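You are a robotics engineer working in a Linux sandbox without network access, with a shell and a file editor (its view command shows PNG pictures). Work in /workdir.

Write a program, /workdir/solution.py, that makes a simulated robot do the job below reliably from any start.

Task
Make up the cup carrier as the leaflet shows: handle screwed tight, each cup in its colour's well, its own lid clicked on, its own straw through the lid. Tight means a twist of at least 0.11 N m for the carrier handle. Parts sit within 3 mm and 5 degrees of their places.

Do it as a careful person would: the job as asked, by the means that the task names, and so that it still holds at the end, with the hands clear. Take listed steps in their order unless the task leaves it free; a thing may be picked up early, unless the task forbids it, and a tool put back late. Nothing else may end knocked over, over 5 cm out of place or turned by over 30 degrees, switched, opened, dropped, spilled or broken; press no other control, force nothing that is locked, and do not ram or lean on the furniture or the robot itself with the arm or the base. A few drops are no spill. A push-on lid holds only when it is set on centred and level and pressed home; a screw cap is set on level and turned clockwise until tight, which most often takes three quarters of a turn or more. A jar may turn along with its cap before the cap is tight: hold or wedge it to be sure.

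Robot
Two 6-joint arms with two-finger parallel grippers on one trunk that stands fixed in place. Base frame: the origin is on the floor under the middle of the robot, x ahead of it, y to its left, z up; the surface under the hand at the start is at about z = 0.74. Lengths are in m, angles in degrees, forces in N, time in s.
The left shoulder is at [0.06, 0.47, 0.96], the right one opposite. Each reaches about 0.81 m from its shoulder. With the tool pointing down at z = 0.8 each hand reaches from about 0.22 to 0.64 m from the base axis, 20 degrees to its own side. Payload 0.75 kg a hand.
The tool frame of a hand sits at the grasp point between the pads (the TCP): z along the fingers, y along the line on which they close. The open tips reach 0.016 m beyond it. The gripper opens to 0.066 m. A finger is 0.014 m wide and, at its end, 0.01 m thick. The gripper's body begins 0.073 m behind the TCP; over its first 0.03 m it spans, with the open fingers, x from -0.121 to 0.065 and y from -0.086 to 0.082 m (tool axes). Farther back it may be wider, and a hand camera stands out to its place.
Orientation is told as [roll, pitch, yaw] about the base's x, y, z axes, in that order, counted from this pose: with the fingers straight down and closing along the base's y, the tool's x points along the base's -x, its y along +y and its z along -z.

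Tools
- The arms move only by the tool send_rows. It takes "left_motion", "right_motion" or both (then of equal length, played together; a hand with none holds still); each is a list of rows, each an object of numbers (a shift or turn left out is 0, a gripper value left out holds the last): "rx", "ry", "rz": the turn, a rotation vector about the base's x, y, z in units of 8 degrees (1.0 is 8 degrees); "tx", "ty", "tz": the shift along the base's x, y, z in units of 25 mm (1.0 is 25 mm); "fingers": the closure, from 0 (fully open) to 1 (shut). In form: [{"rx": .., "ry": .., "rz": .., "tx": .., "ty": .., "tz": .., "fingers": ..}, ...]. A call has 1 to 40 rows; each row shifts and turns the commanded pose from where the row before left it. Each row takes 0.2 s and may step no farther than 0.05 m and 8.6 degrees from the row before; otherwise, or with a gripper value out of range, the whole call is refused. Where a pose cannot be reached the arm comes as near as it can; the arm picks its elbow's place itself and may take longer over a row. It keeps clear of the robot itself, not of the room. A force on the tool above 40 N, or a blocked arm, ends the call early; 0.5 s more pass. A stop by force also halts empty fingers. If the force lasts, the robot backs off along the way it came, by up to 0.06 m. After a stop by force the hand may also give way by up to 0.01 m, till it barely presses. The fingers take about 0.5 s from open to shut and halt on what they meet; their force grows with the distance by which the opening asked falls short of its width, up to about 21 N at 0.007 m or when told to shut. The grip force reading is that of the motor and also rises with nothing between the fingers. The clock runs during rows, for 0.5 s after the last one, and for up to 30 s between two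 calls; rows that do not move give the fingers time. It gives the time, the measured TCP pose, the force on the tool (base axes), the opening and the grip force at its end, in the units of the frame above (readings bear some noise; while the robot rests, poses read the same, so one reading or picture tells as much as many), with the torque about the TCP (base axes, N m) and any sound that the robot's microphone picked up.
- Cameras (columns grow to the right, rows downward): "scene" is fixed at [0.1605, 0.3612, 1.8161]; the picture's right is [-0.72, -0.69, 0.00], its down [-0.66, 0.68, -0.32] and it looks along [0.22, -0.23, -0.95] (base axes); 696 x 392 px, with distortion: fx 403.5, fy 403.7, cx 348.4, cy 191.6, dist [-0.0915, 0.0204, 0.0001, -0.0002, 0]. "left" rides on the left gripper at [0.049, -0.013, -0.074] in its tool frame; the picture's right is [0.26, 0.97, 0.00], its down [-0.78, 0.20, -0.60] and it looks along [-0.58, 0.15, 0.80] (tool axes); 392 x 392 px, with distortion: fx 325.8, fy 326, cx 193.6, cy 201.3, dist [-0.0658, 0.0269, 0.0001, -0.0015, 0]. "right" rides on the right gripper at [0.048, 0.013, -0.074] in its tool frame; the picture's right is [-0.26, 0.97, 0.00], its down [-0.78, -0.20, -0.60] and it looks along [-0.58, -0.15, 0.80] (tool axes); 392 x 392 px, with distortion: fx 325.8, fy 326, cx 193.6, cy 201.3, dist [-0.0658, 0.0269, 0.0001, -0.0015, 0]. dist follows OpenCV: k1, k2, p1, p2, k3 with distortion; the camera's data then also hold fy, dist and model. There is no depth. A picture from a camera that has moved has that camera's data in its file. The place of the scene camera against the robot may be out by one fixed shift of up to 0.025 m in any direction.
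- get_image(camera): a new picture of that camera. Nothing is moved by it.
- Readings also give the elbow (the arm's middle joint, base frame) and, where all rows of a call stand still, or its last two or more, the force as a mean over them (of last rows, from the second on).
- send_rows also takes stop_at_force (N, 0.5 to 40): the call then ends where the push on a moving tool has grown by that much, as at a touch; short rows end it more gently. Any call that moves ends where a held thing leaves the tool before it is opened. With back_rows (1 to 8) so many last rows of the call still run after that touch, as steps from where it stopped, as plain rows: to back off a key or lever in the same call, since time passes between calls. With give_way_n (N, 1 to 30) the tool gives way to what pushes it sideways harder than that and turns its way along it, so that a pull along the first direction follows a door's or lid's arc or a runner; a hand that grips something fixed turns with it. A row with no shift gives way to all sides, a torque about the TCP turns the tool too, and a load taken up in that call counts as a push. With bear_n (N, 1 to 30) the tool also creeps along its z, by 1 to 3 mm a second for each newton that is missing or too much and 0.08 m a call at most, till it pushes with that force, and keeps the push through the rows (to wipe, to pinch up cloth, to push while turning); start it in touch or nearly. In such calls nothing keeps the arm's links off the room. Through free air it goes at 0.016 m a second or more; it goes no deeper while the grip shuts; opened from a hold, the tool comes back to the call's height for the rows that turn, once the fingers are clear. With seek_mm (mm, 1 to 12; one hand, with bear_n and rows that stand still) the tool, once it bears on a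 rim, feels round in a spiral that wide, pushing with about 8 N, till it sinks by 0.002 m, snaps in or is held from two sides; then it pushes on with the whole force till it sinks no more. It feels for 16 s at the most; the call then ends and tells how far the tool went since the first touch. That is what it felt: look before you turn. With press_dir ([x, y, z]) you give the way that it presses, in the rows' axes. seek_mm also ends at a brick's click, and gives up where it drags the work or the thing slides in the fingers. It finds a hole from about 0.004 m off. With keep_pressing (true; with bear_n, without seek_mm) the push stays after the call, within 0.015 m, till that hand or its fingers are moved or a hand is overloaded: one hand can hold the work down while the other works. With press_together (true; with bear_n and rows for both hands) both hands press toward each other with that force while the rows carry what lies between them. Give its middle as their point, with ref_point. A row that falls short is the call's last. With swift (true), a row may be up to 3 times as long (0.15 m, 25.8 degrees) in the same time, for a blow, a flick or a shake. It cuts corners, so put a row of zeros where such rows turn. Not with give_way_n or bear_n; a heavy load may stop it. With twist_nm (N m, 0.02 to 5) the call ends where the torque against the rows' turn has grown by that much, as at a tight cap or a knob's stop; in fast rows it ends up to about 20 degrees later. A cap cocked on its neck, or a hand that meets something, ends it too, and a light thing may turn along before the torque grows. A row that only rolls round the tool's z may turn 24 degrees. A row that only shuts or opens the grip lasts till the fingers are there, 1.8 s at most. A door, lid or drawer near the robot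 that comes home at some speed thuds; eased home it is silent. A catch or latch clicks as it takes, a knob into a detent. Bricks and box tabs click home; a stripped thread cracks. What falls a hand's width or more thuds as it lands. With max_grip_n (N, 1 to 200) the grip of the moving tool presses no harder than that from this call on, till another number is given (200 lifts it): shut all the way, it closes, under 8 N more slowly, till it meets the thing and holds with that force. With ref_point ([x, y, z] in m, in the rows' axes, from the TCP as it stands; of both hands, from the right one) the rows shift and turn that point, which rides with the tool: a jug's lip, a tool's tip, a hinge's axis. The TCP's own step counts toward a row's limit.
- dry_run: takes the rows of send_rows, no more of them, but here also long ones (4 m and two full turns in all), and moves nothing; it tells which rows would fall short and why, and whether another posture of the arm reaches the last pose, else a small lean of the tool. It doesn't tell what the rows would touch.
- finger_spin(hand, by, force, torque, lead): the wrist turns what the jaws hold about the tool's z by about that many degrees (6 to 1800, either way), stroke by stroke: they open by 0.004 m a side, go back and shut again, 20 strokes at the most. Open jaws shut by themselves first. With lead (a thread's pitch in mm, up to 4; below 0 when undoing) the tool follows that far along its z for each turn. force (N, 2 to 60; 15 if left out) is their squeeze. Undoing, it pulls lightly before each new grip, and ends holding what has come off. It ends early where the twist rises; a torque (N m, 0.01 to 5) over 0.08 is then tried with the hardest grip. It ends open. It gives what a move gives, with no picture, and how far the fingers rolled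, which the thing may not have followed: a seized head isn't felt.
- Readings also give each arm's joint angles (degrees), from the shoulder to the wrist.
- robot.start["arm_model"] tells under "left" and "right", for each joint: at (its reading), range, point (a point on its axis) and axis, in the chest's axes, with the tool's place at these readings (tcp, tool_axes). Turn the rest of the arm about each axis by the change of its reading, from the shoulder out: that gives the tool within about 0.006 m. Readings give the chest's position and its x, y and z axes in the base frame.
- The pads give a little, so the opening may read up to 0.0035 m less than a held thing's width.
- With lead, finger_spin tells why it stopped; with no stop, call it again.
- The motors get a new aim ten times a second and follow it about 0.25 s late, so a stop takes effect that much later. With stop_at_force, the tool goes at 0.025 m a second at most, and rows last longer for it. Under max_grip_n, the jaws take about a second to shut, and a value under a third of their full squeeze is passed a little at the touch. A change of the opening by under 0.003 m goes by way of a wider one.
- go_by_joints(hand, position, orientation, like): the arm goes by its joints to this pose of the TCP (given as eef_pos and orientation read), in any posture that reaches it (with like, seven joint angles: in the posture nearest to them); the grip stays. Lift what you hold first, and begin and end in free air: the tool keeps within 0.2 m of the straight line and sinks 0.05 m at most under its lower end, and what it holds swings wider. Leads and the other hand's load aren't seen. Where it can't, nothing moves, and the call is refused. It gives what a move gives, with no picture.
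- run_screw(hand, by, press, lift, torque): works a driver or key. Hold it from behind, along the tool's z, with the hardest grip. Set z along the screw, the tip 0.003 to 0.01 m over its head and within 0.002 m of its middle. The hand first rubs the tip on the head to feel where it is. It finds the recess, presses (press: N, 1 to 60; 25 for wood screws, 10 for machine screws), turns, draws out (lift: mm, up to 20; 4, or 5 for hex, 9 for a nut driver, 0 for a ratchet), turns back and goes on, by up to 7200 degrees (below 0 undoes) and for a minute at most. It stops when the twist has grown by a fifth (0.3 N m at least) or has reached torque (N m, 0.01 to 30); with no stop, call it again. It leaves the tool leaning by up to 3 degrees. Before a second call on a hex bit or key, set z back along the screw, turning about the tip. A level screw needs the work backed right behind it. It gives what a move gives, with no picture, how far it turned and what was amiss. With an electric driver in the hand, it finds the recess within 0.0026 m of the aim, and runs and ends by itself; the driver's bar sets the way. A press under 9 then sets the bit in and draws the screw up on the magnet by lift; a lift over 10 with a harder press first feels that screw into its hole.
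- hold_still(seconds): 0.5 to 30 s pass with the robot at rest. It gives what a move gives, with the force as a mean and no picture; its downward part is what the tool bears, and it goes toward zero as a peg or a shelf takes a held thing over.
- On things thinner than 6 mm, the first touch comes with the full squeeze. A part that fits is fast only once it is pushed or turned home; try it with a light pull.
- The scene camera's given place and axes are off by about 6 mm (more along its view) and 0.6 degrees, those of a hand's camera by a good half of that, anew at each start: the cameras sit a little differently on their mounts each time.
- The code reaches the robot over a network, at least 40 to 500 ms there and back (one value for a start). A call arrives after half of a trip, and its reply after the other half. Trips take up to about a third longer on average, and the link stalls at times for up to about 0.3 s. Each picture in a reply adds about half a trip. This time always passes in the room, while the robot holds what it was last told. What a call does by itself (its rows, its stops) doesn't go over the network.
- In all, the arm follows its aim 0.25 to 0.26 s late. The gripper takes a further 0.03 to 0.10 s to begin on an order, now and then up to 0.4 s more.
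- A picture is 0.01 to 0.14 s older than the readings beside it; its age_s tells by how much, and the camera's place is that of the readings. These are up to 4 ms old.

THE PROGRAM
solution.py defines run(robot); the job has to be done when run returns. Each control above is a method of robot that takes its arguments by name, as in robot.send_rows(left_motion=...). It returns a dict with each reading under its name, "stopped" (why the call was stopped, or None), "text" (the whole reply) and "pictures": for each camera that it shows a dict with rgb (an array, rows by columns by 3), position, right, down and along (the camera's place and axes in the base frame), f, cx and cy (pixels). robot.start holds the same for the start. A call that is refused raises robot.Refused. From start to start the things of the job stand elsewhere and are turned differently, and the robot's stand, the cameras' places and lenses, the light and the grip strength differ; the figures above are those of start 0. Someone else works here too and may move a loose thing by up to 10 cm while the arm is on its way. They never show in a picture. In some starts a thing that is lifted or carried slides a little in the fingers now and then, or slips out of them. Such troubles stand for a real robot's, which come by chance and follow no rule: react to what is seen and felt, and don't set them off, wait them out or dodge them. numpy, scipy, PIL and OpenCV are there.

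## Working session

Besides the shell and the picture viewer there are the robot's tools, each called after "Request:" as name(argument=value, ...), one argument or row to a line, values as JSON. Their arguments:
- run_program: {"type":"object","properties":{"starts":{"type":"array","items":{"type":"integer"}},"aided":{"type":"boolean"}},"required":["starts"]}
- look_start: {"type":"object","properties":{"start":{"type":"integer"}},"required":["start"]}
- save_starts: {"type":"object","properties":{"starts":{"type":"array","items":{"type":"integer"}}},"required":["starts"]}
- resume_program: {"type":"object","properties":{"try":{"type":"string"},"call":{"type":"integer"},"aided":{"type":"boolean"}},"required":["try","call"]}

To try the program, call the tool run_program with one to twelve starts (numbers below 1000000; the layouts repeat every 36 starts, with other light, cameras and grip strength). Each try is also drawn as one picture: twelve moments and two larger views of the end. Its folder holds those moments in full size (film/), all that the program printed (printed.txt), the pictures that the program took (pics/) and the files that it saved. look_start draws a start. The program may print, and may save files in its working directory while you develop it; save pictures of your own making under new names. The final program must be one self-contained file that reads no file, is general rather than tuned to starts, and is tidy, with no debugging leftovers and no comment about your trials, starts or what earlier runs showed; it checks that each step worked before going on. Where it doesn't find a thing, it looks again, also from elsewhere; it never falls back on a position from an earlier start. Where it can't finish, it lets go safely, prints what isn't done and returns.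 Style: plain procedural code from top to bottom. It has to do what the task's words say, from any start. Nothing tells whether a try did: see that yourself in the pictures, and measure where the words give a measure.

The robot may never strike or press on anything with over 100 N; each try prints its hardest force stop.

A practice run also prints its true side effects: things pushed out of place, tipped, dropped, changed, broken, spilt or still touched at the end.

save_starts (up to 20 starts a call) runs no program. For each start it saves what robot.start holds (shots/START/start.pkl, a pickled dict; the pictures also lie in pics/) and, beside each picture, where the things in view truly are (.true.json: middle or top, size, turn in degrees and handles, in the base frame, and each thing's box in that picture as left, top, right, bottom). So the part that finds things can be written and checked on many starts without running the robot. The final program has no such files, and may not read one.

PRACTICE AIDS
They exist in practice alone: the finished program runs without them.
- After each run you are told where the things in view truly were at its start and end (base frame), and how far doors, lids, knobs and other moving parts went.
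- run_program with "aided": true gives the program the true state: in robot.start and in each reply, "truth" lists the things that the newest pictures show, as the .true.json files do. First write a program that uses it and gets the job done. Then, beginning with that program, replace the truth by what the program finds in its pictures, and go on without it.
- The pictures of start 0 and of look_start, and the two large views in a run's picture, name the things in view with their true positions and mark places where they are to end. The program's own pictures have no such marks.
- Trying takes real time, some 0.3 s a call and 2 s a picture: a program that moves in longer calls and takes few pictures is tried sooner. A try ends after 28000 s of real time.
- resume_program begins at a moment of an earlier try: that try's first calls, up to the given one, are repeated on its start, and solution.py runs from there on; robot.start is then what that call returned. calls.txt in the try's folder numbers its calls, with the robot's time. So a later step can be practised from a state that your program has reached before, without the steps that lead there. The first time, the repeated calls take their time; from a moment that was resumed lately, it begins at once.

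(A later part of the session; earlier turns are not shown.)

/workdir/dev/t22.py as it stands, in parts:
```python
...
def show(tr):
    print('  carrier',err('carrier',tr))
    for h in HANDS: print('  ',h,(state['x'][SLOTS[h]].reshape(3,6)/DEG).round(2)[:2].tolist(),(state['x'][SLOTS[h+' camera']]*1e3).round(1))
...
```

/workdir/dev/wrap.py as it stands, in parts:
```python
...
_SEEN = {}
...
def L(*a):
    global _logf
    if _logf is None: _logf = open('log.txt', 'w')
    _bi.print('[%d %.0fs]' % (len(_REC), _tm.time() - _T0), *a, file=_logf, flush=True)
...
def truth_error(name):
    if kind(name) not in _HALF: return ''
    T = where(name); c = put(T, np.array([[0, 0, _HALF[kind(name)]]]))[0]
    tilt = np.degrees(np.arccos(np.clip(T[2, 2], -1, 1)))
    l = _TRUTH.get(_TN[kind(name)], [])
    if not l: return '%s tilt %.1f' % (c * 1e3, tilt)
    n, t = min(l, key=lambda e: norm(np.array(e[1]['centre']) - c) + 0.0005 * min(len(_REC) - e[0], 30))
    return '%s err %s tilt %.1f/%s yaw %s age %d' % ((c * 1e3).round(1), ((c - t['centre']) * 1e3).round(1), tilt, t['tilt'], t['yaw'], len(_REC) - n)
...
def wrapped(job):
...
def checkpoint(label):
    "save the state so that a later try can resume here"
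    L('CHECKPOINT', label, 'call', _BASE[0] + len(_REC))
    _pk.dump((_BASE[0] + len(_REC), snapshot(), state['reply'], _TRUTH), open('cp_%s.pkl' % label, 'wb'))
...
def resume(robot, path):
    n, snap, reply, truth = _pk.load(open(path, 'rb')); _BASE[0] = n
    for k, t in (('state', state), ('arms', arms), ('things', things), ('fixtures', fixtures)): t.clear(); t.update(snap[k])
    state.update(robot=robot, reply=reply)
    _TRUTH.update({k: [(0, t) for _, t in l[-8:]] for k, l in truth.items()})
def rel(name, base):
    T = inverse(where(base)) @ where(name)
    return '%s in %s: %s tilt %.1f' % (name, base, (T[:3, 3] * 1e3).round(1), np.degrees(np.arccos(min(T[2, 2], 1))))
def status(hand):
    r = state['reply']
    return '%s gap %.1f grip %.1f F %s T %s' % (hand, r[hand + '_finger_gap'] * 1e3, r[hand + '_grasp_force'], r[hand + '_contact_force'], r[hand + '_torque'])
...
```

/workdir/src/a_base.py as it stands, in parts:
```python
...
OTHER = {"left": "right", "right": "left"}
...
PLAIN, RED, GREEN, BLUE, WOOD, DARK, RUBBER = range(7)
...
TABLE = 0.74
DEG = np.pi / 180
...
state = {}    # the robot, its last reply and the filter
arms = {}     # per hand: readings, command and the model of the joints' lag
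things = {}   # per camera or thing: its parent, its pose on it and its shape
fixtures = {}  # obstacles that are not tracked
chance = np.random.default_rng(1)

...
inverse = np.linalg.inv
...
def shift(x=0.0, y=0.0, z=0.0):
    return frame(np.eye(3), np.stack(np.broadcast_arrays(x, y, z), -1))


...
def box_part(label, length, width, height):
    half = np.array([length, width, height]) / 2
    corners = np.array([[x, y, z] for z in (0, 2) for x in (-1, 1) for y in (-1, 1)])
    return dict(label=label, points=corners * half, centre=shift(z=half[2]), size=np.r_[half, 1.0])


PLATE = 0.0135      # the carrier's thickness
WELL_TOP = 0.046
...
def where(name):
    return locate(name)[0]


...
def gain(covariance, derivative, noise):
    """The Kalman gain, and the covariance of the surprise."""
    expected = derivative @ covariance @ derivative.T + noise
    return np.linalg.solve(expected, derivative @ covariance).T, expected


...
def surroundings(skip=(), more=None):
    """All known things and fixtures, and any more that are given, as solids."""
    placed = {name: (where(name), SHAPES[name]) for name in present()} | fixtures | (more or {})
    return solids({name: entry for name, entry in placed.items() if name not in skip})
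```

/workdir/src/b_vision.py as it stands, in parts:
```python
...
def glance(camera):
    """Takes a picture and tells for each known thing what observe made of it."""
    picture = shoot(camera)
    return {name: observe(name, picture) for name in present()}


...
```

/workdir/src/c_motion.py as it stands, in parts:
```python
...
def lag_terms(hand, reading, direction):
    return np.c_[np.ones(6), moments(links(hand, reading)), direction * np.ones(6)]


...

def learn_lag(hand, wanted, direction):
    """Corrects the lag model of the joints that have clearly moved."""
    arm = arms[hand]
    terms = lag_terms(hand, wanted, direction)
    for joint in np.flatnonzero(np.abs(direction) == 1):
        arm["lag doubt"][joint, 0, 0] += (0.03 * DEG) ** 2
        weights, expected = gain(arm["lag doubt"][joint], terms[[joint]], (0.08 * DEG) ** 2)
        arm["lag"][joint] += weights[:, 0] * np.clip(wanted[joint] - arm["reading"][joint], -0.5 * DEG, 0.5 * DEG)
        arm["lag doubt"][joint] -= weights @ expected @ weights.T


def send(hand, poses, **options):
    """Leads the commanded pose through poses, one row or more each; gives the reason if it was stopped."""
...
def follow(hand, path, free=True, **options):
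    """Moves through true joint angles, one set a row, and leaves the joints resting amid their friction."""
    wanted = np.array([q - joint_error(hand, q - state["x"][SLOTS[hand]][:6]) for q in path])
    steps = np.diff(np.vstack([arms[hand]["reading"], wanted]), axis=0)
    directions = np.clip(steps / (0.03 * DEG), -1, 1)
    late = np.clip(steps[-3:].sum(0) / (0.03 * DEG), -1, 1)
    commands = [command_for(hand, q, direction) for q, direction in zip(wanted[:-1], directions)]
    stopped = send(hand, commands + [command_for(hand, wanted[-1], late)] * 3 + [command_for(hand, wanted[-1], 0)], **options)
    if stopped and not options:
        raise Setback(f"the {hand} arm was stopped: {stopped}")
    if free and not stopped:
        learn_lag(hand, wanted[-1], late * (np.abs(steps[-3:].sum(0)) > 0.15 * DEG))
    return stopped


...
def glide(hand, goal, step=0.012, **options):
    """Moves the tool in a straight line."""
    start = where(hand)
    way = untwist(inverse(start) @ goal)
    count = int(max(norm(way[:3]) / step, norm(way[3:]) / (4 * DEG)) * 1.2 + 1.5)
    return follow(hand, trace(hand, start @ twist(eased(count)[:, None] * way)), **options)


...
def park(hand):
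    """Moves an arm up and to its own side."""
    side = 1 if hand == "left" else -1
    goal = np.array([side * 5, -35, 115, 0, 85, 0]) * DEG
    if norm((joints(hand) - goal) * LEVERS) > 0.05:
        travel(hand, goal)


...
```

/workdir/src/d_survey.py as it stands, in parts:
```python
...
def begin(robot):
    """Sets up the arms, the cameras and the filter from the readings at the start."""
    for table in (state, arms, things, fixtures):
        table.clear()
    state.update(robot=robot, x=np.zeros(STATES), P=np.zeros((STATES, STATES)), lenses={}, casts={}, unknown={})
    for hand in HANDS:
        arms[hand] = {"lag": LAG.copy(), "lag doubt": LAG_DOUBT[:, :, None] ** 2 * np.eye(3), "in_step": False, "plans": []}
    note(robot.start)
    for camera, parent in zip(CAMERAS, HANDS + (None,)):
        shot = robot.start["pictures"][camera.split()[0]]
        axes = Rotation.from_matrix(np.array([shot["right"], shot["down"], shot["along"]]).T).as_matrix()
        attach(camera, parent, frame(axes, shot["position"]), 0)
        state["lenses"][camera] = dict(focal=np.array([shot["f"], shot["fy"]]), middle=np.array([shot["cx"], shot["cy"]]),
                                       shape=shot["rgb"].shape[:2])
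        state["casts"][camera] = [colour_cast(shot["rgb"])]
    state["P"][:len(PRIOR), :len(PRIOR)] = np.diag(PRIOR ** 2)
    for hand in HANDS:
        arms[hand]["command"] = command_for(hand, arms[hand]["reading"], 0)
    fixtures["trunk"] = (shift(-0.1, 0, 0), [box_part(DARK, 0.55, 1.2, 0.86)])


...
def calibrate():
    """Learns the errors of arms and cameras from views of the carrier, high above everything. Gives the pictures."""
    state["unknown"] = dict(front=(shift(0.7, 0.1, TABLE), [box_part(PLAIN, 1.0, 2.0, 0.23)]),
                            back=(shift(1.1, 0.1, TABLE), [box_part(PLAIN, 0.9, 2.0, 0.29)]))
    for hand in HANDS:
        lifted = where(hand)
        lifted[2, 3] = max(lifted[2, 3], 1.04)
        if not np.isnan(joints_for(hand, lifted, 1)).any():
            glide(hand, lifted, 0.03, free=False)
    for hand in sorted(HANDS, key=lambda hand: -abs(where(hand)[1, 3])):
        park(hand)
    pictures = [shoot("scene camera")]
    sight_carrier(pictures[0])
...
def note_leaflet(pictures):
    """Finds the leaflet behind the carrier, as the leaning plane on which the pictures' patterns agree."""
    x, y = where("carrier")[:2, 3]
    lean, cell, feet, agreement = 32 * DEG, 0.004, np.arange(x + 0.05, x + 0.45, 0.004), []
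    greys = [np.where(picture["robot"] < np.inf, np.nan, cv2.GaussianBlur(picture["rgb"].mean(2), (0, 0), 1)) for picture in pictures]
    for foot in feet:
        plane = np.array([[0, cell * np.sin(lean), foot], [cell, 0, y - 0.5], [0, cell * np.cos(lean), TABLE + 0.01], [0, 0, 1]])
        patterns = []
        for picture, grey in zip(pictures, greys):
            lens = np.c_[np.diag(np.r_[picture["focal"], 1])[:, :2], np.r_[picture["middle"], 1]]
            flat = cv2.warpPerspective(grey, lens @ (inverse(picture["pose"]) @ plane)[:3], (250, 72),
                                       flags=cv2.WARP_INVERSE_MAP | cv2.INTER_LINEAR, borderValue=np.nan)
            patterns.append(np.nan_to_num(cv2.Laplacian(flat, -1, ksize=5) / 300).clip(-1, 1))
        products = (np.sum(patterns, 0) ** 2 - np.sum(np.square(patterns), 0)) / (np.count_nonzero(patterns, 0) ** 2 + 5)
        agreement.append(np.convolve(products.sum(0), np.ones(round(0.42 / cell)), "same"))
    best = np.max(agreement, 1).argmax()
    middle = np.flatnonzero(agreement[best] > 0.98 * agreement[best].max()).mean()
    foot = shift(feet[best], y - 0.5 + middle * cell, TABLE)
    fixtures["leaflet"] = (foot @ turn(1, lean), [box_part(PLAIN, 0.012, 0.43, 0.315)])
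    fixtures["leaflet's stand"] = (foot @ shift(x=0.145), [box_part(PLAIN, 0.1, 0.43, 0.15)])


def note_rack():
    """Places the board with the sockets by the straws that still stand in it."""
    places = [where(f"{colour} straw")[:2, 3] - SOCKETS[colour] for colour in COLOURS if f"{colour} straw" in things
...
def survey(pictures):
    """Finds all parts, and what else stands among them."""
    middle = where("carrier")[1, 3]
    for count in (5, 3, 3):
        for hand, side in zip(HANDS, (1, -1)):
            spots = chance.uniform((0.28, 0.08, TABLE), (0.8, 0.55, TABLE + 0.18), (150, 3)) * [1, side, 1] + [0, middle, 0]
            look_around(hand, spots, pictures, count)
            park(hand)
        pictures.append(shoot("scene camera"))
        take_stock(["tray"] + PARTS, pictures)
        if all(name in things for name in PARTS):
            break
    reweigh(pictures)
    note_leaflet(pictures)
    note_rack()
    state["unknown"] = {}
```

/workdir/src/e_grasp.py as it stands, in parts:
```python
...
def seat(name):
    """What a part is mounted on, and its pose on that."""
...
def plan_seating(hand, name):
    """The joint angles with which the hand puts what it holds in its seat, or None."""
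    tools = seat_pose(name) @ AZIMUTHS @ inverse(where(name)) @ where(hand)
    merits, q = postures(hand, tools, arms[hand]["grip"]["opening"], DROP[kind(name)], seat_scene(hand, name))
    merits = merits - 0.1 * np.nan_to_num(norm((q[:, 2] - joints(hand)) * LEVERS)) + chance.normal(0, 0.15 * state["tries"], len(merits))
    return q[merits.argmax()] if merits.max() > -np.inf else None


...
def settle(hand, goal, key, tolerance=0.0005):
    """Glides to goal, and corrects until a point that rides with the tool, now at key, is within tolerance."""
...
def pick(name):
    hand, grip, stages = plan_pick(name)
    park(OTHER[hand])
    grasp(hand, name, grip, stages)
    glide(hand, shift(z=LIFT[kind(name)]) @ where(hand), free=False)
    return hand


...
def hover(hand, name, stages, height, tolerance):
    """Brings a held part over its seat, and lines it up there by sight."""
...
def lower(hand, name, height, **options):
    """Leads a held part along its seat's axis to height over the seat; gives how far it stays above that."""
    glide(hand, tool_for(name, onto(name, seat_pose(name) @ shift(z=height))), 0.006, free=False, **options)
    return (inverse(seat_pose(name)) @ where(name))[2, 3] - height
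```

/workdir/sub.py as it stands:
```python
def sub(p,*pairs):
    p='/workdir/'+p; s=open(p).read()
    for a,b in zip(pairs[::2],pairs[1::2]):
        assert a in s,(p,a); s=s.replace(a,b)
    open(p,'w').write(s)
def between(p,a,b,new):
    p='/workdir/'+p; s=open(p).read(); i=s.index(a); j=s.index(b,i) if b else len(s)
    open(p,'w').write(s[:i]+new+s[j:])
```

```bash
cd /workdir && cat src/e_grasp.py
```

```text
# ---------------------------------------------------------------- choosing grips

# The ways to hold each kind of thing: height on its axis, depth between the fingers, width there,
# handicap, and the tool's tilts from the axis (above 0 with the hand's camera underneath).
HOLDS = {
    "handle": [(0.182, 0.004, 0.03, 0, range(-90, 91, 15)), (0.11, 0.009, 0.01, 1, (-120, -90, -60, 60, 90, 120))],
    "cup": [(0.105, 0.004, 0.052, 0, range(-45, 46, 15)), (0.088, 0.004, 0.048, 0.1, (-90, -75, -60, 60, 75, 90)),
            (0.025, 0.004, 0.043, 1, (-120, -90, 90, 120))],
    "lid": [(0.0175, 0.011, 0.022, 0, (-10, 0, 10)), (0.0195, 0.011, 0.022, 0.1, (-30, -20, 20, 30)),
            (0.0205, 0.011, 0.022, 0.3, (-40, 40, 50)), (0.0055, 0.009, 0.059, 1, (-120, -90, -60, 60, 90, 120, 180))],
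    "straw": [(0.16, 0.006, 0.008, 0, range(-90, 91, 15)), (0.16, 0.013, 0.008, 0.6, (-90, 90)),
              (0.09, 0.008, 0.008, 1, (-120, -90, -60, 60, 90, 120))],
}
GRIPS = {sort: [dict(tool=shift(z=height) @ turn(1, np.pi - tilt * DEG) @ shift(-0.003, 0, -depth), width=width,
                     opening=min(OPEN, width + 0.026), handicap=handicap + abs(tilt + 15) / 150)
                for height, depth, width, handicap, tilts in holds for tilt in tilts] for sort, holds in HOLDS.items()}
AZIMUTHS = turn(2, np.arange(24) * 15 * DEG)
BACK = 0.07    # how far the open hand stands off before and after a grip
LIFT = {"handle": 0.03, "cup": 0.03, "lid": 0.03, "straw": 0.055}       # to get a thing clear of its place
DROP = {"handle": 0.03, "cup": 0.048, "lid": 0.025, "straw": 0.15}      # the way down into its seat


def seat(name):
    """What a part is mounted on, and its pose on that."""
    colour = name.split()[0]
    if name == "handle":
        return "carrier", shift(z=PLATE)
    if kind(name) == "cup":
        return "carrier", shift(*WELLS[colour], PLATE)
    if kind(name) == "lid":
        return colour + " cup", shift(z=CUP - 0.007)
    return colour + " lid", shift(z=0.01 - CUP)


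def seat_pose(name):
    base, pose = seat(name)
    return where(base) @ pose


def margin(hand, q):
    """How far the joints are from their limits, and the wrist from being straight."""
    reading = q - state["x"][SLOTS[hand]][:6]
    return np.minimum(np.minimum(reading - LOWEST, HIGHEST - reading).min(-1), np.abs(q[..., 4]) - 8 * DEG)


def postures(hand, tools, opening, rise, scene):
    """Rates working at each of these tool poses, with the wrist bent either way.

    Gives the merits, and the joint angles there, half and fully raised, and half and fully backed off.
    """
    stages = np.stack([tools, shift(z=rise / 2) @ tools, shift(z=rise) @ tools, tools @ shift(z=-BACK / 2), tools @ shift(z=-BACK)], 1)
    q = np.concatenate([joints_for(hand, stages, bend) for bend in (1, -1)])
    margins = np.nan_to_num(margin(hand, q).min(1), nan=-1)
    able = np.flatnonzero((margins > 4 * DEG) & (np.ptp(np.nan_to_num(q), axis=1).max(1) < 70 * DEG))
    rooms = np.zeros(len(q))
    for stage in range(5):
        if len(able):
            found = room(hand, q[able, stage], scene, opening)
            rooms[able] = np.minimum(rooms[able], found) if stage else found
            able = able[found > CLOSE]
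    merits = rooms.clip(0, 0.03) / 0.03 + margins.clip(0, 25 * DEG) / (25 * DEG) - 0.3 * (q[:, 0, 4] < 0) - 0.1 * np.abs(q[:, 0, 3])
    return np.where(rooms > CLOSE, merits, -np.inf), q


def seat_scene(hand, name):
    """The obstacles to a hand when this part is in its seat and the other arm is out of the way."""
    return dict(solids=surroundings([name], {"seated": (seat_pose(name), SHAPES[name])}), load=np.zeros((0, 4)), arm=None)


def compatible(sort):
    """For each two grips, whether two hands can have them at once."""
    balls = [hand_balls("left", grip["tool"], grip["opening"]) for grip in GRIPS[sort]]
    return np.array([[(ball_gaps(put(AZIMUTHS[::2], first[0]), first[1], *second) > 0.018).sum() > 1 for second in balls] for first in balls])


def grip_values(name):
    """For each hand and grip, how well the part gets from there to its seat, by handing it over if need be."""
    grips, values = GRIPS[kind(name)], {}
    for hand in HANDS:
        scene = seat_scene(hand, name)
        values[hand] = np.array([postures(hand, seat_pose(name) @ AZIMUTHS @ grip["tool"], grip["opening"], DROP[kind(name)], scene)[0].max()
                                 - grip["handicap"] for grip in grips])
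    both = compatible(kind(name))
    for _ in range(2):
        values = {hand: np.maximum(values[hand], np.where(both, values[OTHER[hand]], -np.inf).max(1) - 4) for hand in HANDS}
    return values


def plan_pick(name):
    """The hand, grip and joint angles with which to pick a part up."""
    values, options = grip_values(name), []
    for hand in HANDS:
        scene = obstacles(hand, other_arm=False)
        for grip, value in zip(GRIPS[kind(name)], values[hand]):
            if value > -np.inf:
                merits, q = postures(hand, where(name) @ AZIMUTHS @ grip["tool"], grip["opening"], LIFT[kind(name)], scene)
                merits += value + chance.normal(0, 0.15 * state["tries"], len(merits))
                options.append((merits.max(), hand, grip, q[merits.argmax()]))
    merit, *plan = max(options, key=lambda option: option[0], default=[-np.inf])
    if merit == -np.inf:
        raise Setback(f"no hand can take the {name} to its place")
    return plan


def plan_seating(hand, name):
    """The joint angles with which the hand puts what it holds in its seat, or None."""
    tools = seat_pose(name) @ AZIMUTHS @ inverse(where(name)) @ where(hand)
    merits, q = postures(hand, tools, arms[hand]["grip"]["opening"], DROP[kind(name)], seat_scene(hand, name))
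    merits = merits - 0.1 * np.nan_to_num(norm((q[:, 2] - joints(hand)) * LEVERS)) + chance.normal(0, 0.15 * state["tries"], len(merits))
    return q[merits.argmax()] if merits.max() > -np.inf else None


# ---------------------------------------------------------------- fine moves

def onto(name, target):
    """The pose of a thing brought onto the foot and axis of target, turned no more than needed."""
    relative = inverse(target) @ where(name)
    return target @ inverse(pointing(relative[:3, 2], np.zeros(3))) @ frame(relative[:3, :3], np.zeros(3))


def tool_for(name, pose):
    """The tool pose that takes a held thing to pose."""
    return pose @ inverse(where(name)) @ where(things[name]["parent"])


def settle(hand, goal, key, tolerance=0.0005):
    """Glides to goal, and corrects until a point that rides with the tool, now at key, is within tolerance."""
    key = inverse(where(hand)) @ key[:, 3]
    for _ in range(5):
        glide(hand, goal)
        if norm((where(hand) - goal) @ key) < tolerance:
            return


def press(hand, q, force, point, **options):
    """Leans on what holds the arm at the joint angles q, with a force that acts at point."""
    torques = np.r_[force, np.cross(point, force)] @ screws(links(hand, q))
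    return follow(hand, joints(hand) + eased(4)[:, None] * (q + torques / STIFFNESS - joints(hand)), free=False, **options)


def take_aim(hand, name, base, key, tolerance):
    """Looks, with the other hand's camera too if need be, until name is placed against base within tolerance."""
    names = [each for each in (name, base, "carrier") if each in SHAPES]
    seen = dict.fromkeys(names)
    for look in range(4):
        viewer = OTHER[hand] if look else hand
        derivative = offset_derivative(name, base, key)
        if look and (doubt_of(derivative, state["P"]) < tolerance or load(viewer)
                     or not go_to_view(viewer, key[:3, 3], names, derivative)):
            break
        found = glance(viewer + " camera")
        seen = {each: seen[each] or (seen[each] if found[each] is None else found[each]) for each in names}
    return seen


# ---------------------------------------------------------------- taking and handing over

def middle_of(name):
    return SHAPES[name][0]["centre"]


def grasp(hand, name, grip, stages):
    """Goes to stand off a thing, looks at it, and closes the fingers on it."""
    set_fingers(hand, grip["opening"])
    travel(hand, stages[4])
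    planned, held_at = where(name), inverse(where(name)) @ tool(hand, stages[0])
    loosen(name, spread(0.003, 1.5, middle_of(name)))
    if not glance(hand + " camera")[name] or norm((where(name) - planned)[:3, 3]) > 0.015:
        raise Setback(f"the {name} is not where it was")
    goal = frame((pointing(where(name)[:3, 2], np.zeros(3)) @ inverse(pointing(planned[:3, 2], np.zeros(3))) @ planned)[:3, :3],
                 where(name)[:3, 3]) @ held_at
    settle(hand, goal @ shift(z=-0.03), where(hand), 0.001)
    before = where(name)
    glance(hand + " camera")
    goal = shift(*((where(name) - before) @ (inverse(before) @ goal[:, 3]))[:3]) @ goal
    settle(hand, goal, where(hand), 0.001)
    set_fingers(hand, 0)
    if abs(arms[hand]["gap"] - grip["width"] + 0.002) > 0.0055:
        raise Setback(f"the {hand} hand did not get hold of the {name}")
    # The fingers centre the thing and turn its axis square to their closing line.
    pose = inverse(where(hand)) @ where(name)
    axis = unit(pose[:3, 2] * [1, 0, 1])
    pose = frame(np.c_[np.cross([0, 1, 0], axis), [0, 1, 0], axis], pose[:3, 3] * [1, 0, 1])
    attach(name, hand, where(hand) @ pose, 0)
    arms[hand]["grip"] = grip
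    doubt_grip(name, 1)


def doubt_grip(name, scale):
    """Allows for a held thing having slid and swivelled between the pads."""
    pads = inverse(where(name)) @ where(things[name]["parent"]) @ shift(0.003, 0, 0.006)
    loosen(name, spread(np.array([0.0015, 0.0004, 0.0015]) * scale, np.array([0.7, 2, 0.7]) * scale, pads))


def release(hand):
    """Opens the fingers and backs the hand off."""
    set_fingers(hand, arms[hand]["grip"]["opening"])
    glide(hand, where(hand) @ shift(z=-BACK), free=False)
    arms[hand]["plans"] = []


def pick(name):
    hand, grip, stages = plan_pick(name)
    park(OTHER[hand])
    grasp(hand, name, grip, stages)
    glide(hand, shift(z=LIFT[kind(name)]) @ where(hand), free=False)
    return hand


# ---------------------------------------------------------------- seating

def hover(hand, name, stages, height, tolerance):
    """Brings a held part over its seat, and lines it up there by sight."""
    base = seat(name)[0]
    arms[hand]["plans"] = list(stages)
    travel(hand, stages[2])
    doubt_grip(name, 1)
    loosen("carrier", spread([0.002, 0.002, 0.001], [0.2, 0.2, 1]))
    for _ in range(3):
        take_aim(hand, name, base, where(name), tolerance)
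        goal = onto(name, seat_pose(name) @ shift(z=height))
        off = norm((goal - where(name))[:3, 3])
        settle(hand, tool_for(name, goal), where(name))
        if off < 0.003:
            break


def lower(hand, name, height, **options):
    """Leads a held part along its seat's axis to height over the seat; gives how far it stays above that."""
    glide(hand, tool_for(name, onto(name, seat_pose(name) @ shift(z=height))), 0.006, free=False, **options)
    return (inverse(seat_pose(name)) @ where(name))[2, 3] - height
```

```bash
cd /workdir && cat dev/wrap.py exp/x2.py build.py sub.py dev/mock.py dev/t25.py dev/t22.py dev/show.py dev/v1.py
```

```text
# ======== dev wrapper (not in the final program)
import pickle as _pk, time as _tm, builtins as _bi, traceback as _tb, copy as _cp, os as _os
np.set_printoptions(precision=2, suppress=True, linewidth=200)
_logf = None
_REC = []
_TRUTH = {}
_SEEN = {}
_T0 = _tm.time()
def L(*a):
    global _logf
    if _logf is None: _logf = open('log.txt', 'w')
    _bi.print('[%d %.0fs]' % (len(_REC), _tm.time() - _T0), *a, file=_logf, flush=True)
def snapshot():
    return _cp.deepcopy(dict(state={k: v for k, v in state.items() if k not in ('robot', 'reply')}, arms=arms, things=things, fixtures=fixtures))
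class _Robot:
    def __init__(s, robot): s.r = robot; s.start = robot.start; s.Refused = robot.Refused
    def __getattr__(s, name):
        def f(**k):
            r = getattr(s.r, name)(**k)
            rec = dict(name=name, k=k, r={a: b for a, b in r.items() if a != 'text'}, text=r.get('text', '')[-400:])
            _REC.append(rec)
            if name == 'get_image':
                rec['snap'] = snapshot()
                for t in r.get('truth', []): _TRUTH.setdefault(t['name'], []).append((len(_REC), t))
            if r.get('stopped'): L('STOP', r['stopped'])
            if r.get('heard'): L('HEARD', r['heard'])
            hard = r.get('hardest press of base, trunk or arm so far')
            if hard and hard != _SEEN.get('hard'): L('ARMPRESS', hard); _SEEN['hard'] = hard
            for key in r:
                if key not in s.start and key not in _SEEN: L('KEY', key, r[key]); _SEEN[key] = 1
            return r
        return f
_TN = {'carrier': 'cup carrier', 'handle': 'carrier handle', 'cup': 'juice cup', 'lid': 'cup lid', 'straw': 'cup straw', 'tray': 'scrap tray'}
_HALF = {'carrier': .023, 'handle': .1, 'cup': .059, 'lid': .011, 'straw': .0875, 'tray': .015}
def truth_error(name):
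    if kind(name) not in _HALF: return ''
    T = where(name); c = put(T, np.array([[0, 0, _HALF[kind(name)]]]))[0]
    tilt = np.degrees(np.arccos(np.clip(T[2, 2], -1, 1)))
    l = _TRUTH.get(_TN[kind(name)], [])
    if not l: return '%s tilt %.1f' % (c * 1e3, tilt)
    n, t = min(l, key=lambda e: norm(np.array(e[1]['centre']) - c) + 0.0005 * min(len(_REC) - e[0], 30))
    return '%s err %s tilt %.1f/%s yaw %s age %d' % ((c * 1e3).round(1), ((c - t['centre']) * 1e3).round(1), tilt, t['tilt'], t['yaw'], len(_REC) - n)
def report():
    for name in present(): L('  ', name, things[name]['parent'], truth_error(name))
_observe = observe
def observe(name, picture, *a):
    r = _observe(name, picture, *a)
    if r is not None: L('    obs', picture['camera'][:5], name, r, '%.2f/%d' % _LASTFIT[0], truth_error(name))
    return r
_fit = fit
_LASTFIT = [(0, 0)]
def fit(*a):
    r = _fit(*a); _LASTFIT[0] = (r['share'], r['seen']); return r
_follow = follow
def follow(hand, path, free=True, **o):
    r = _follow(hand, path, free, **o)
    L('  move', hand, len(path), 'err', (where(hand) - tool(hand, path[-1]))[:3, 3] * 1e3, 'dq', (joints(hand) - path[-1]) / DEG, 'q', (joints(hand) / DEG).round(), 'F', state['reply'][hand + '_contact_force'])
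    return r
def wrapped(job):
    def run(robot):
        global _T0
        _T0 = _tm.time()
        try: job(_Robot(robot))
        except Exception:
            L(_tb.format_exc()); _bi.print(_tb.format_exc()[-600:])
        report(); _REC.append(dict(name='end', snap=snapshot(), start=robot.start))
        _pk.dump(_REC, open('rec.pkl', 'wb'))
    return run
def checkpoint(label):
    "save the state so that a later try can resume here"
    L('CHECKPOINT', label, 'call', _BASE[0] + len(_REC))
    _pk.dump((_BASE[0] + len(_REC), snapshot(), state['reply'], _TRUTH), open('cp_%s.pkl' % label, 'wb'))
_BASE = [0]
def resume(robot, path):
    n, snap, reply, truth = _pk.load(open(path, 'rb')); _BASE[0] = n
    for k, t in (('state', state), ('arms', arms), ('things', things), ('fixtures', fixtures)): t.clear(); t.update(snap[k])
    state.update(robot=robot, reply=reply)
    _TRUTH.update({k: [(0, t) for _, t in l[-8:]] for k, l in truth.items()})
def rel(name, base):
    T = inverse(where(base)) @ where(name)
    return '%s in %s: %s tilt %.1f' % (name, base, (T[:3, 3] * 1e3).round(1), np.degrees(np.arccos(min(T[2, 2], 1))))
def status(hand):
    r = state['reply']
    return '%s gap %.1f grip %.1f F %s T %s' % (hand, r[hand + '_finger_gap'] * 1e3, r[hand + '_grasp_force'], r[hand + '_contact_force'], r[hand + '_torque'])
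_set_fingers = set_fingers
def set_fingers(hand, gap):
    _set_fingers(hand, gap); L('  fingers', gap, status(hand))
def look(hand, *names):
    glance(hand + " camera")
    for n in names: L('  ==', rel(n, seat(n)[0]), '|', truth_error(n))
def let_go(hand, name):
    base = seat(name)[0]
    attach(name, base, where(name), spread(0.002, 1.5, middle_of(name)))
    release(hand); look(hand, name)
def do(name):
    L('=====', name)
    hand = pick(name); look(hand, name)
    stages = plan_seating(hand, name)
    L('grip', arms[hand]['grip']['handicap'], (inverse(where(name)) @ where(hand))[:3, 2:].T)
    k = kind(name)
    hover(hand, name, stages, {'cup': 0.04, 'lid': 0.018, 'straw': 0.14}[k], 0.0007); look(hand, name)
    if k == 'cup':
        L('short', lower(hand, name, 0.024), status(hand)); L('short', lower(hand, name, -0.002), status(hand))
    if k == 'lid':
        for h in (0.008, 0.004, 0):
            L('short', lower(hand, name, h), status(hand))
        look(hand, name)
        q = trace(hand, tool_for(name, onto(name, seat_pose(name)))[None])[0]
        for f in (4, 8, 12, 17, 23):
            press(hand, q, -f * UP, where(name)[:3, 3]); L('press', f, rel(name, seat(name)[0]), status(hand))
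        look(hand, name)
        follow(hand, [joints(hand)], free=False)
    if k == 'straw':
        for h in (0.126, 0.118, 0.1, 0.05, 0.01, 0):
            L('short', lower(hand, name, h), status(hand))
        look(hand, name)
    let_go(hand, name)
    checkpoint(name.replace(' ', '_'))
def job(robot):
    begin(robot)
    state["tries"] = 0
    survey(calibrate())
    for h in HANDS: L(h, 'offs', state['x'][SLOTS[h]].reshape(3,6)/DEG, 'mount', state['x'][SLOTS[h+' camera']]*1e3, 'lag', arms[h]['lag'].T/DEG)
    report(); L({k: v[0][:3, 3] for k, v in fixtures.items()})
    checkpoint('survey')
    for name in ('red cup', 'green cup', 'red lid', 'green lid', 'red straw'): do(name)
run = wrapped(job)
import sys,glob
# python3 build.py [extra files]: src/*.py + extras -> solution.py
parts=sorted(glob.glob('/workdir/src/*.py'))+sys.argv[1:]
open('/workdir/solution.py','w').write(''.join(open(p).read() for p in parts))
def sub(p,*pairs):
    p='/workdir/'+p; s=open(p).read()
    for a,b in zip(pairs[::2],pairs[1::2]):
        assert a in s,(p,a); s=s.replace(a,b)
    open(p,'w').write(s)
def between(p,a,b,new):
    p='/workdir/'+p; s=open(p).read(); i=s.index(a); j=s.index(b,i) if b else len(s)
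    open(p,'w').write(s[:i]+new+s[j:])
"kinematic stand-in for the robot (no pictures): for testing motion code"
import numpy as np, pickle, copy
import solution as S
from solution import *
class Mock:
    class Refused(Exception): pass
    def __init__(s,n):
        s.start=pickle.load(open(f'/workdir/shots/{n}/start.pkl','rb')); s.r={k:v for k,v in s.start.items() if k!='pictures'}
        s.T={h:frame(Rotation.from_euler('xyz',s.r[h+'_orientation'],degrees=True).as_matrix()@TOOL_DOWN,s.r[h+'_eef_pos']) for h in HANDS}
        s.q={h:joints_for(h,s.T[h],1) for h in HANDS}; s.rows=0; s.calls=0
    def reply(s):
        s.calls+=1
        for h,g in zip(HANDS,(-1,1)):
            q=s.q[h]; T=tool(h,q); a=q/DEG
            s.r[h+'_eef_pos']=T[:3,3].tolist(); s.r[h+'_orientation']=Rotation.from_matrix(T[:3,:3]@TOOL_DOWN).as_euler('xyz',degrees=True).tolist()
            s.r[h+'_joint angles']=[g*a[0],a[1],0,a[2],g*a[3],a[4],g*a[5]]
        s.r['stopped']=None
        return copy.deepcopy(s.r)
    def to(s,h):
        c=[joints_for(h,s.T[h],b) for b in (1,-1)]; c=min(c,key=lambda c:np.abs(c-s.q[h]-S.LAG[:,0]).sum())
        assert not np.isnan(c).any()
        c=c-S.LAG[:,0]; s.q[h]=np.clip(s.q[h],c-S.LAG[:,2],c+S.LAG[:,2])
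    def send_rows(s,**k):
        for h in HANDS:
            for row in k.get(h+'_motion',[]):
                s.rows+=1
                t=np.array([row.get(a,0) for a in('tx','ty','tz')])*.025; w=np.array([row.get(a,0) for a in('rx','ry','rz')])*8*DEG
                assert norm(t)<=.05 and norm(w)<=8.6*DEG
                s.T[h]=frame(Rotation.from_rotvec(w).as_matrix()@s.T[h][:3,:3],s.T[h][:3,3]+t); s.to(h)
                if 'fingers' in row: s.r[h+'_finger_gap']=max(.066*(1-row['fingers']),getattr(s,'width',0) if row['fingers']==1 else 0)
        return s.reply()
    def go_by_joints(s,hand,position,orientation,like):
        s.T[hand]=frame(Rotation.from_euler('xyz',orientation,degrees=True).as_matrix()@TOOL_DOWN,position); s.to(hand); return s.reply()
    def hold_still(s,**k): return s.reply()
    def get_image(s,camera): return dict(pictures={camera:s.start['pictures'][camera]})
from t17 import *
for k,run in enumerate(sys.argv[1:]):
    P,tr,snap=pickle.load(open('/tmp/%s.pkl'%run,'rb')); restore(snap)
    for p in P: p['pose']=locate(p['camera'],p['at'])[0]
    for h in HANDS: arms[h]['plans']=[]
    state['tries']=0; note_leaflet(P); note_rack(); state['unknown']={}; print({k: v[0][:3, 3].round(3) for k, v in fixtures.items()})
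    for n in PARTS:
        if n not in things: continue
        t=time.time()
        try:
            hand,grip,q=plan_pick(n); T=grip['tool']
            print(n,hand,'h %.3f tilt %.0f'%(put(T,np.array([[.003,0,.008]]))[0,2],np.degrees(np.arctan2(T[0,2],-T[2,2]))),(q[0]/DEG).round(),'%.1fs'%(time.time()-t),{h:v.max().round(1) for h,v in grip_values(n).items()})
        except Setback as e: print(n,e)
        if n in things and seat(n)[0] in things: attach(n,seat(n)[0],seat_pose(n),spread(.001,1))
from t17 import *
def show(tr):
    print('  carrier',err('carrier',tr))
    for h in HANDS: print('  ',h,(state['x'][SLOTS[h]].reshape(3,6)/DEG).round(2)[:2].tolist(),(state['x'][SLOTS[h+' camera']]*1e3).round(1))
for run in sys.argv[1:]:
    rec=load_rec(run)
    idx=pics(rec)
    for i in idx:
        s=rec[i-1]['snap']['state']
        if len(s['x'])<STATES:
            keep=np.r_[0:54,60:STATES]; x=np.zeros(STATES); x[keep]=s['x']; P=np.zeros((STATES,STATES)); P[np.ix_(keep,keep)]=s['P']; s['x'],s['P']=x,P
    P=all_pictures(rec); tr=truths(rec); print(run); show(tr)
    t=time.time(); reweigh(P[:13]); print(time.time()-t); show(tr)
    reweigh(P[:13]); show(tr)
    take_stock(['tray']+PARTS,P); print(time.time()-t)
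    for n in ['tray']+PARTS: print('    ',n,err(n,tr) if n in things else None)
    reweigh(P); print(time.time()-t); show(tr)
    for n in ['tray']+PARTS: print('    ',n,err(n,tr) if n in things else None)
    pickle.dump((P,tr,dict(state={k:v for k,v in state.items()},arms=arms,things=things,fixtures=fixtures)),open('/tmp/%s.pkl'%run,'wb'))
import sys,pickle,time,os,copy
os.chdir('/tmp'); sys.path.insert(0,'/workdir')
import numpy as np, cv2
import solution as S
from solution import *
from mont import mont
PAL=np.array([[128,128,128],[0,0,255],[0,255,0],[255,0,0],[0,140,200],[0,0,0]],np.uint8)
def draw(pic,items,s=2,gain=1.3,labels=False,edges=True):
    im=PAL[pic['labels']] if labels else (pic['rgb']*gain).clip(0,255).astype(np.uint8)[:,:,::-1]
    im=cv2.resize(im,None,fx=s,fy=s,interpolation=cv2.INTER_NEAREST if labels else cv2.INTER_CUBIC)
    for name,T in items:
        P,n,l=outline(name,T,pic,surroundings([name]))
        if not len(P): continue
        uv=to_pixels(pic,put(inverse(pic['pose'])@T,P)); off,found,bare=find_edges(pic,uv,n,l,2.5)
        for u,o,f,b in zip(uv,off,found,bare):
            c=(255,255,0) if not b else (0,255,255) if f and abs(o)<1 else (255,0,255)
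            cv2.circle(im,tuple(((u+.5)*s-.5).round().astype(int)),1,c,-1)
    return im
def crop(im,pic,p,s,half):
    u=(to_pixels(pic,put(inverse(pic['pose']),np.array([p])))[0]*s).astype(int)
    im=cv2.copyMakeBorder(im,half,half,half,half,0); u=u.clip(0,np.array(im.shape[1::-1])-2*half)
    return im[u[1]:u[1]+2*half,u[0]:u[0]+2*half]
def restore(snap):
    snap=copy.deepcopy(snap)
    for k,t in (('state',state),('arms',arms),('things',things),('fixtures',fixtures)): t.clear(); t.update(snap[k])
def load_rec(run): return pickle.load(open(f'/workdir/runs/{run}/rec.pkl','rb'))
def picture_at(rec,i):
    "state just before call i (1-based as in log.txt) and its picture"
    e=rec[i-1]; restore(e['snap']); c=e['k']['camera']
    return develop(c+' camera',e['r']['pictures'][c])
def pics(rec): return [i+1 for i,e in enumerate(rec) if e['name']=='get_image']
from show import *
# usage: v1.py run scale cols [labels] idx...
run=sys.argv[1]; sc=float(sys.argv[2]); cols=int(sys.argv[3]); a=sys.argv[4:]
lab='l' in a; raw='r' in a; a=[int(x) for x in a if x not in 'lr']
rec=load_rec(run); ims=[]
for i in a or pics(rec):
    pic=picture_at(rec,i); before=[(n,where(n)) for n in present()]
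    for n in present(): observe(n,pic)
    pic['pose']=locate(pic['camera'],pic['at'])[0]
    im=draw(pic,[] if raw else [(n,where(n)) for n in present()],sc); cv2.putText(im,str(i)+pic['camera'][0],(3,16),0,.6,(0,255,255),2); ims.append(im)
    if lab: ims.append(draw(pic,[],sc,labels=True))
mont(ims,'/workdir/v/a.png',cols,1)
```

View /workdir/start0/pics/000_scene.png

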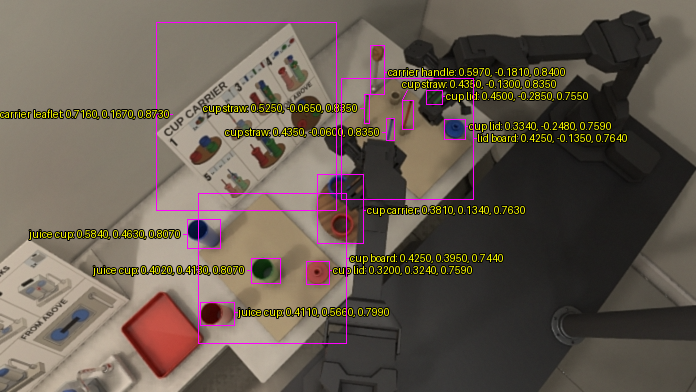

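```bash
cd /workdir && cat > /tmp/p1.py <<'E'
import sys; sys.path.insert(0,'/workdir')
from sub import *
between('src/c_motion.py','def learn_lag','def send','''def learn_lag(hand, wanted, direction):
    """Corrects the lag model of the joints that were to move."""
    arm = arms[hand]
    terms = lag_terms(hand, wanted, direction)
    for joint in np.flatnonzero(direction):
        arm["lag doubt"][joint] += np.diag([0.04 * DEG, 0, 0.03 * DEG]) ** 2
        weights, expected = gain(arm["lag doubt"][joint], terms[[joint]], (0.06 * DEG) ** 2)
        arm["lag"][joint] += weights[:, 0] * np.clip(wanted[joint] - arm["reading"][joint], -0.5 * DEG, 0.5 * DEG)
        arm["lag doubt"][joint] -= weights @ expected @ weights.T


''')
sub('src/c_motion.py','''    late = np.clip(steps[-3:].sum(0) / (0.03 * DEG), -1, 1)
''','''    late = np.sign(steps[-3:].sum(0)) * (np.abs(steps[-3:].sum(0)) > 0.04 * DEG)
''','''learn_lag(hand, wanted[-1], late * (np.abs(steps[-3:].sum(0)) > 0.15 * DEG))''','''learn_lag(hand, wanted[-1], late)''',
'np.array([side * 5, -35, 115, 0, 85, 0])','np.array([5, -35, 115, 0, 85, 0])','''    side = 1 if hand == "left" else -1
''','')
sub('src/a_base.py','''PLATE = 0.0135 ''','''def block(x, y, top):
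    """A fixture that fills the ranges x and y from the floor up to top."""
    return shift(np.mean(x), np.mean(y)), [box_part(DARK, np.ptp(x), np.ptp(y), top)]


PLATE = 0.0135 ''')
sub('src/d_survey.py','''    fixtures["trunk"] = (shift(-0.1, 0, 0), [box_part(DARK, 0.55, 1.2, 0.86)])
''','''    fixtures.update({"trunk": block((-0.375, 0.175), (-0.6, 0.6), 0.86), "camera pole": block((-0.24, -0.14), (-0.05, 0.05), 2),
                     "side wall": block((-1, 2), (-2, -0.6), 2), "back wall": block((0.75, 2), (-2, 2), 2)})
''','''    state["unknown"] = dict(front=(shift(0.7, 0.1, TABLE), [box_part(PLAIN, 1.0, 2.0, 0.23)]),
                            back=(shift(1.1, 0.1, TABLE), [box_part(PLAIN, 0.9, 2.0, 0.29)]))
''','''    state["unknown"] = dict(front=block((0.2, 2), (-2, 2), TABLE + 0.23), back=block((0.65, 2), (-2, 2), TABLE + 0.29))
''','''    fixtures["leaflet's stand"] = (foot @ shift(x=0.145), [box_part(PLAIN, 0.1, 0.43, 0.15)])
''','''    fixtures["leaflet's stand"] = (foot @ shift(x=0.145), [box_part(PLAIN, 0.1, 0.43, 0.15)])
    x, y = foot[:2, 3]
    fixtures.update({"back wall": block((x + 0.2, 2), (-2, 2), 2), "next leaflet": block((x - 0.03, 2), (y + 0.55, 2), TABLE + 0.29),
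                     "next workplace": block((0.2, 2), (y + 0.7, 2), TABLE + 0.29)})
''','''    middle = where("carrier")[1, 3]
    for count in (5, 3, 3):''','''    ahead, middle = where("carrier")[:2, 3]
    fixtures["back wall"] = block((max(ahead + 0.3, 0.75), 2), (-2, 2), 2)
    for count in (5, 3, 3):''')
sub('src/e_grasp.py','''(0.105, 0.004, 0.052, 0, range(-45, 46, 15)), (0.088, 0.004, 0.048, 0.1, (-90, -75, -60, 60, 75, 90)),
            (0.025, 0.004, 0.043, 1, (-120, -90, 90, 120))]''','''(0.1155, 0, 0.052, 0, range(-45, 46, 15)), (0.088, 0.004, 0.048, 0.1, (-90, -75, -60, 60, 75, 90)),
            (0.025, 0.004, 0.043, 1, (-120, -90, 90, 120))]''','def settle(hand, goal, key, tolerance=0.0005)','def settle(hand, goal, key, tolerance=0.0007)','for _ in range(5):\n        glide(hand, goal)','for _ in range(4):\n        glide(hand, goal)')
E
python3 /tmp/p1.py && sed -n 150,185p src/a_base.py && grep -c . runs/012_start0/log.txt && tail -30 runs/012_start0/printed.txt; ls runs/012_start0 | head -30; ls runs
```

```text
                     np.arctan2(bend * rest[..., 2, 1], -bend * rest[..., 2, 0])], -1)


def within_limits(hand, q):
    reading = q - state["x"][SLOTS[hand]][:6]
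    return ((reading > LOWEST) & (reading < HIGHEST)).all(-1)


# ---------------------------------------------------------------- shapes

def round_part(label, profile, x=0.0, y=0.0, sides=64):
    """A convex part turned from a profile of (height, radius)."""
    angles = (np.arange(sides) + 0.5) * 2 * np.pi / sides
    points = np.array([[x + r * np.cos(a), y + r * np.sin(a), z] for z, r in profile for a in angles])
    radius, low, high = max(r for _, r in profile), profile[0][0], profile[-1][0]
    return dict(label=label, points=points, centre=shift(x, y, (low + high) / 2),
                size=np.array([radius, radius, (high - low) / 2, radius]))


def box_part(label, length, width, height):
    half = np.array([length, width, height]) / 2
    corners = np.array([[x, y, z] for z in (0, 2) for x in (-1, 1) for y in (-1, 1)])
    return dict(label=label, points=corners * half, centre=shift(z=half[2]), size=np.r_[half, 1.0])


def block(x, y, top):
    """A fixture that fills the ranges x and y from the floor up to top."""
    return shift(np.mean(x), np.mean(y)), [box_part(DARK, np.ptp(x), np.ptp(y), top)]


PLATE = 0.0135      # the carrier's thickness
WELL_TOP = 0.046
STUD_TOP = 0.028
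CUP = 0.118
LID = 0.022
STRAW = 0.175
1304
calls.txt
cp_green_cup.pkl
cp_green_lid.pkl
cp_red_cup.pkl
cp_red_lid.pkl
cp_red_straw.pkl
cp_survey.pkl
film
film.png
log.txt
pics
printed.txt
rec.pkl
solution.py
002_start1
004_start9
005_start26
005_start7
006_start3
007_start3
008_start3
009_start0
009_start18
010_start0
010_start18
011_start0
011_start18
012_start0
012_start18
```

```bash
cd /workdir && cat > /tmp/p2.py <<'E'
import sys; sys.path.insert(0,'/workdir')
from sub import *
sub('src/a_base.py','np.r_[half, 1.0]','np.r_[half, length + width]','''fixtures = {}  # obstacles that are not tracked
''','''fixtures = {}  # things that are not tracked, but stand in the way
keep_out = {}  # spaces that the arms stay out of
''','"""A fixture that fills','"""A solid that fills')
sub('src/c_motion.py','state["unknown"]','keep_out')
sub('src/e_grasp.py','surroundings([name], {"seated"','surroundings([name], keep_out | {"seated"')
sub('src/d_survey.py','things, fixtures):','things, fixtures, keep_out):',', unknown={})',')','''    fixtures.update({"trunk"''','''    keep_out.update({"trunk"''',
'''    state["unknown"] = dict(front=block((0.2, 2), (-2, 2), TABLE + 0.23), back=block((0.65, 2), (-2, 2), TABLE + 0.29))
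''','''    keep_out.update(front=block((0.2, 2), (-2, 2), TABLE + 0.23), back=block((0.65, 2), (-2, 2), TABLE + 0.29))
''','fixtures.update({"back wall"','keep_out.update({"back wall"','fixtures["back wall"]','keep_out["back wall"]','''    state["unknown"] = {}
''','''    del keep_out["front"], keep_out["back"]
''')
sub('dev/wrap.py','fixtures=fixtures))','fixtures=fixtures, keep_out=keep_out))',"('fixtures', fixtures)): t.clear(); t.update(snap[k])","('fixtures', fixtures), ('keep_out', keep_out)): t.clear(); t.update(snap.get(k, {}))",
"""            for key in r:
                if key not in s.start and key not in _SEEN: L('KEY', key, r[key]); _SEEN[key] = 1
""","")
sub('dev/show.py',"('fixtures',fixtures)): t.clear(); t.update(snap[k])","('fixtures',fixtures),('keep_out',keep_out)): t.clear(); t.update(snap.get(k,{}))")
E
python3 /tmp/p2.py
cat > exp/x3.py <<'E'
def look(hand, *names):
    glance(hand + " camera")
    for n in names: L('==', rel(n, seat(n)[0]), '|', truth_error(n), '|', truth_error('carrier'))
def old_resume(robot, path):
    resume(robot, path)
    keep_out.update({"trunk": block((-0.375, 0.175), (-0.6, 0.6), 0.86), "side wall": block((-1, 2), (-2, -0.6), 2), "back wall": block((0.85, 2), (-2, 2), 2)})
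def job(robot):
    old_resume(robot, '/workdir/runs/012_start0/cp_survey.pkl')
    name = 'handle'
    hand = pick(name); look(hand, name)
    stages = plan_seating(hand, name)
    L('== grip', hand, arms[hand]['grip']['handicap'], (inverse(where(name)) @ where(hand))[:3, 2:].T, status(hand))
    hover(hand, name, stages, 0.022, 0.0007); look(hand, name); look(OTHER[hand], name)
    checkpoint('hover')
    for h in (0.015, 0.012, 0.009, 0.006, 0.003, 0):
        L('== short', h, lower(hand, name, h), status(hand)); look(OTHER[hand], name)
    checkpoint('down')
run = wrapped(job)
E
python3 build.py dev/wrap.py exp/x3.py
```

```text
(no output)
```

Request:
resume_program(
  try="012_start0",
  call=72,
  aided=true,
)

```text
start 0: the program ran to its end; ended at 257 s after 3 calls; force stops 0; side effects: none; picture: runs/013_start0/film.png
truly, at the start (base frame, m): cup carrier middle [0.381, 0.134, 0.763], turned -100.0 degrees; juice cup middle [0.411, 0.566, 0.799], turned 2.0 degrees; cup straw middle [0.435, -0.13, 0.835], turned -90.0 degrees; juice cup middle [0.402, 0.413, 0.807], turned -179.0 degrees; cup straw middle [0.525, -0.065, 0.835], turned -90.0 degrees; juice cup middle [0.584, 0.463, 0.807], turned -105.0 degrees; cup straw middle [0.435, -0.06, 0.835], turned -90.0 degrees; carrier handle middle [0.597, -0.181, 0.84], turned 1.0 degrees; cup lid middle [0.32, 0.324, 0.759], turned 33.0 degrees; cup lid middle [0.45, -0.285, 0.755], turned 115.0 degrees; cup lid middle [0.334, -0.248, 0.759], turned -80.0 degrees; lid board middle [0.425, -0.135, 0.764], turned -90.0 degrees; cup board middle [0.425, 0.395, 0.744], turned -90.0 degrees; carrier leaflet middle [0.716, 0.167, 0.873], turned -89.0 degrees
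truly, at the end (base frame, m): cup carrier middle [0.381, 0.134, 0.763], turned -100.0 degrees; juice cup middle [0.411, 0.566, 0.799], turned 2.0 degrees; cup straw middle [0.435, -0.13, 0.835], turned -90.0 degrees; juice cup middle [0.402, 0.413, 0.807], turned -179.0 degrees; cup straw middle [0.525, -0.065, 0.835], turned -90.0 degrees; juice cup middle [0.584, 0.463, 0.807], turned -105.0 degrees; cup straw middle [0.435, -0.06, 0.835], turned -90.0 degrees; carrier handle middle [0.597, -0.181, 0.84], turned 1.0 degrees; cup lid middle [0.32, 0.324, 0.759], turned 33.0 degrees; cup lid middle [0.45, -0.285, 0.755], turned 115.0 degrees; cup lid middle [0.334, -0.248, 0.759], turned -80.0 degrees; lid board middle [0.425, -0.135, 0.764], turned -90.0 degrees; cup board middle [0.425, 0.395, 0.744], turned -90.0 degrees; carrier leaflet middle [0.716, 0.167, 0.873], turned -89.0 degrees
Traceback (most recent call last):
  File "solution.py", line 1537, in run
    try: job(_Robot(robot))
         ~~~^^^^^^^^^^^^^^^
  File "solution.py", line 1571, in job
    hand = pick(name); look(hand, name)
  File "solution.py", line 1448, in pick
    grasp(hand, name, grip, stages)
    ~~~~~^^^^^^^^^^^^^^^^^^^^^^^^^^
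  File "solution.py", line 1412, in grasp
    raise Setback(f"the {name} is not where it was")
<run_path>.Setback: the handle is not where it was
```

```bash
cd /workdir && cat runs/013_start0/log.txt | cut -c1-220 | head -20; python3 build.py; cd dev && python3 v1.py 013_start0 2 2 l
```

```text
[1 2s] ARMPRESS 42 N
[1 2s]   fingers 0.055999999999999994 right gap 55.8 grip 0.1 F [-1.9, 0.0, 1.3] T [0.01, 0.17, 0.0]
[2 6s]   move right 29 err [ 2.08 -0.14  2.03] dq [-0.14  0.06 -0.37 -0.06 -0.05  0.26] q [  39.   22.   88.  -44.   40. -114.] F [2.6, 1.5, 1.3]
[3 7s]     obs right handle True 0.59/99 [ 611.9 -180.9  831.5] err [14.9  0.1 -8.5] tilt 4.3/0 yaw 1.0 age 0
[3 7s]     obs right red straw False 0.33/15 [ 440.4 -130.3  835.3] err [ 5.4 -0.3  0.3] tilt 0.6/0 yaw -90.0 age 0
[3 7s] Traceback (most recent call last):
  File "solution.py", line 1537, in run
    try: job(_Robot(robot))
         ~~~^^^^^^^^^^^^^^^
  File "solution.py", line 1571, in job
    hand = pick(name); look(hand, name)
  File "solution.py", line 1448, in pick
    grasp(hand, name, grip, stages)
    ~~~~~^^^^^^^^^^^^^^^^^^^^^^^^^^
  File "solution.py", line 1412, in grasp
    raise Setback(f"the {name} is not where it was")
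<run_path>.Setback: the handle is not where it was

[3 7s]    carrier None [385.5 135.1 764. ] err [4.5 1.1 1. ] tilt 0.1/0 yaw -100.0 age 0
[3 7s]    handle None [ 611.9 -180.9  831.5] err [14.9  0.1 -8.5] tilt 4.3/0 yaw 1.0 age 0
```

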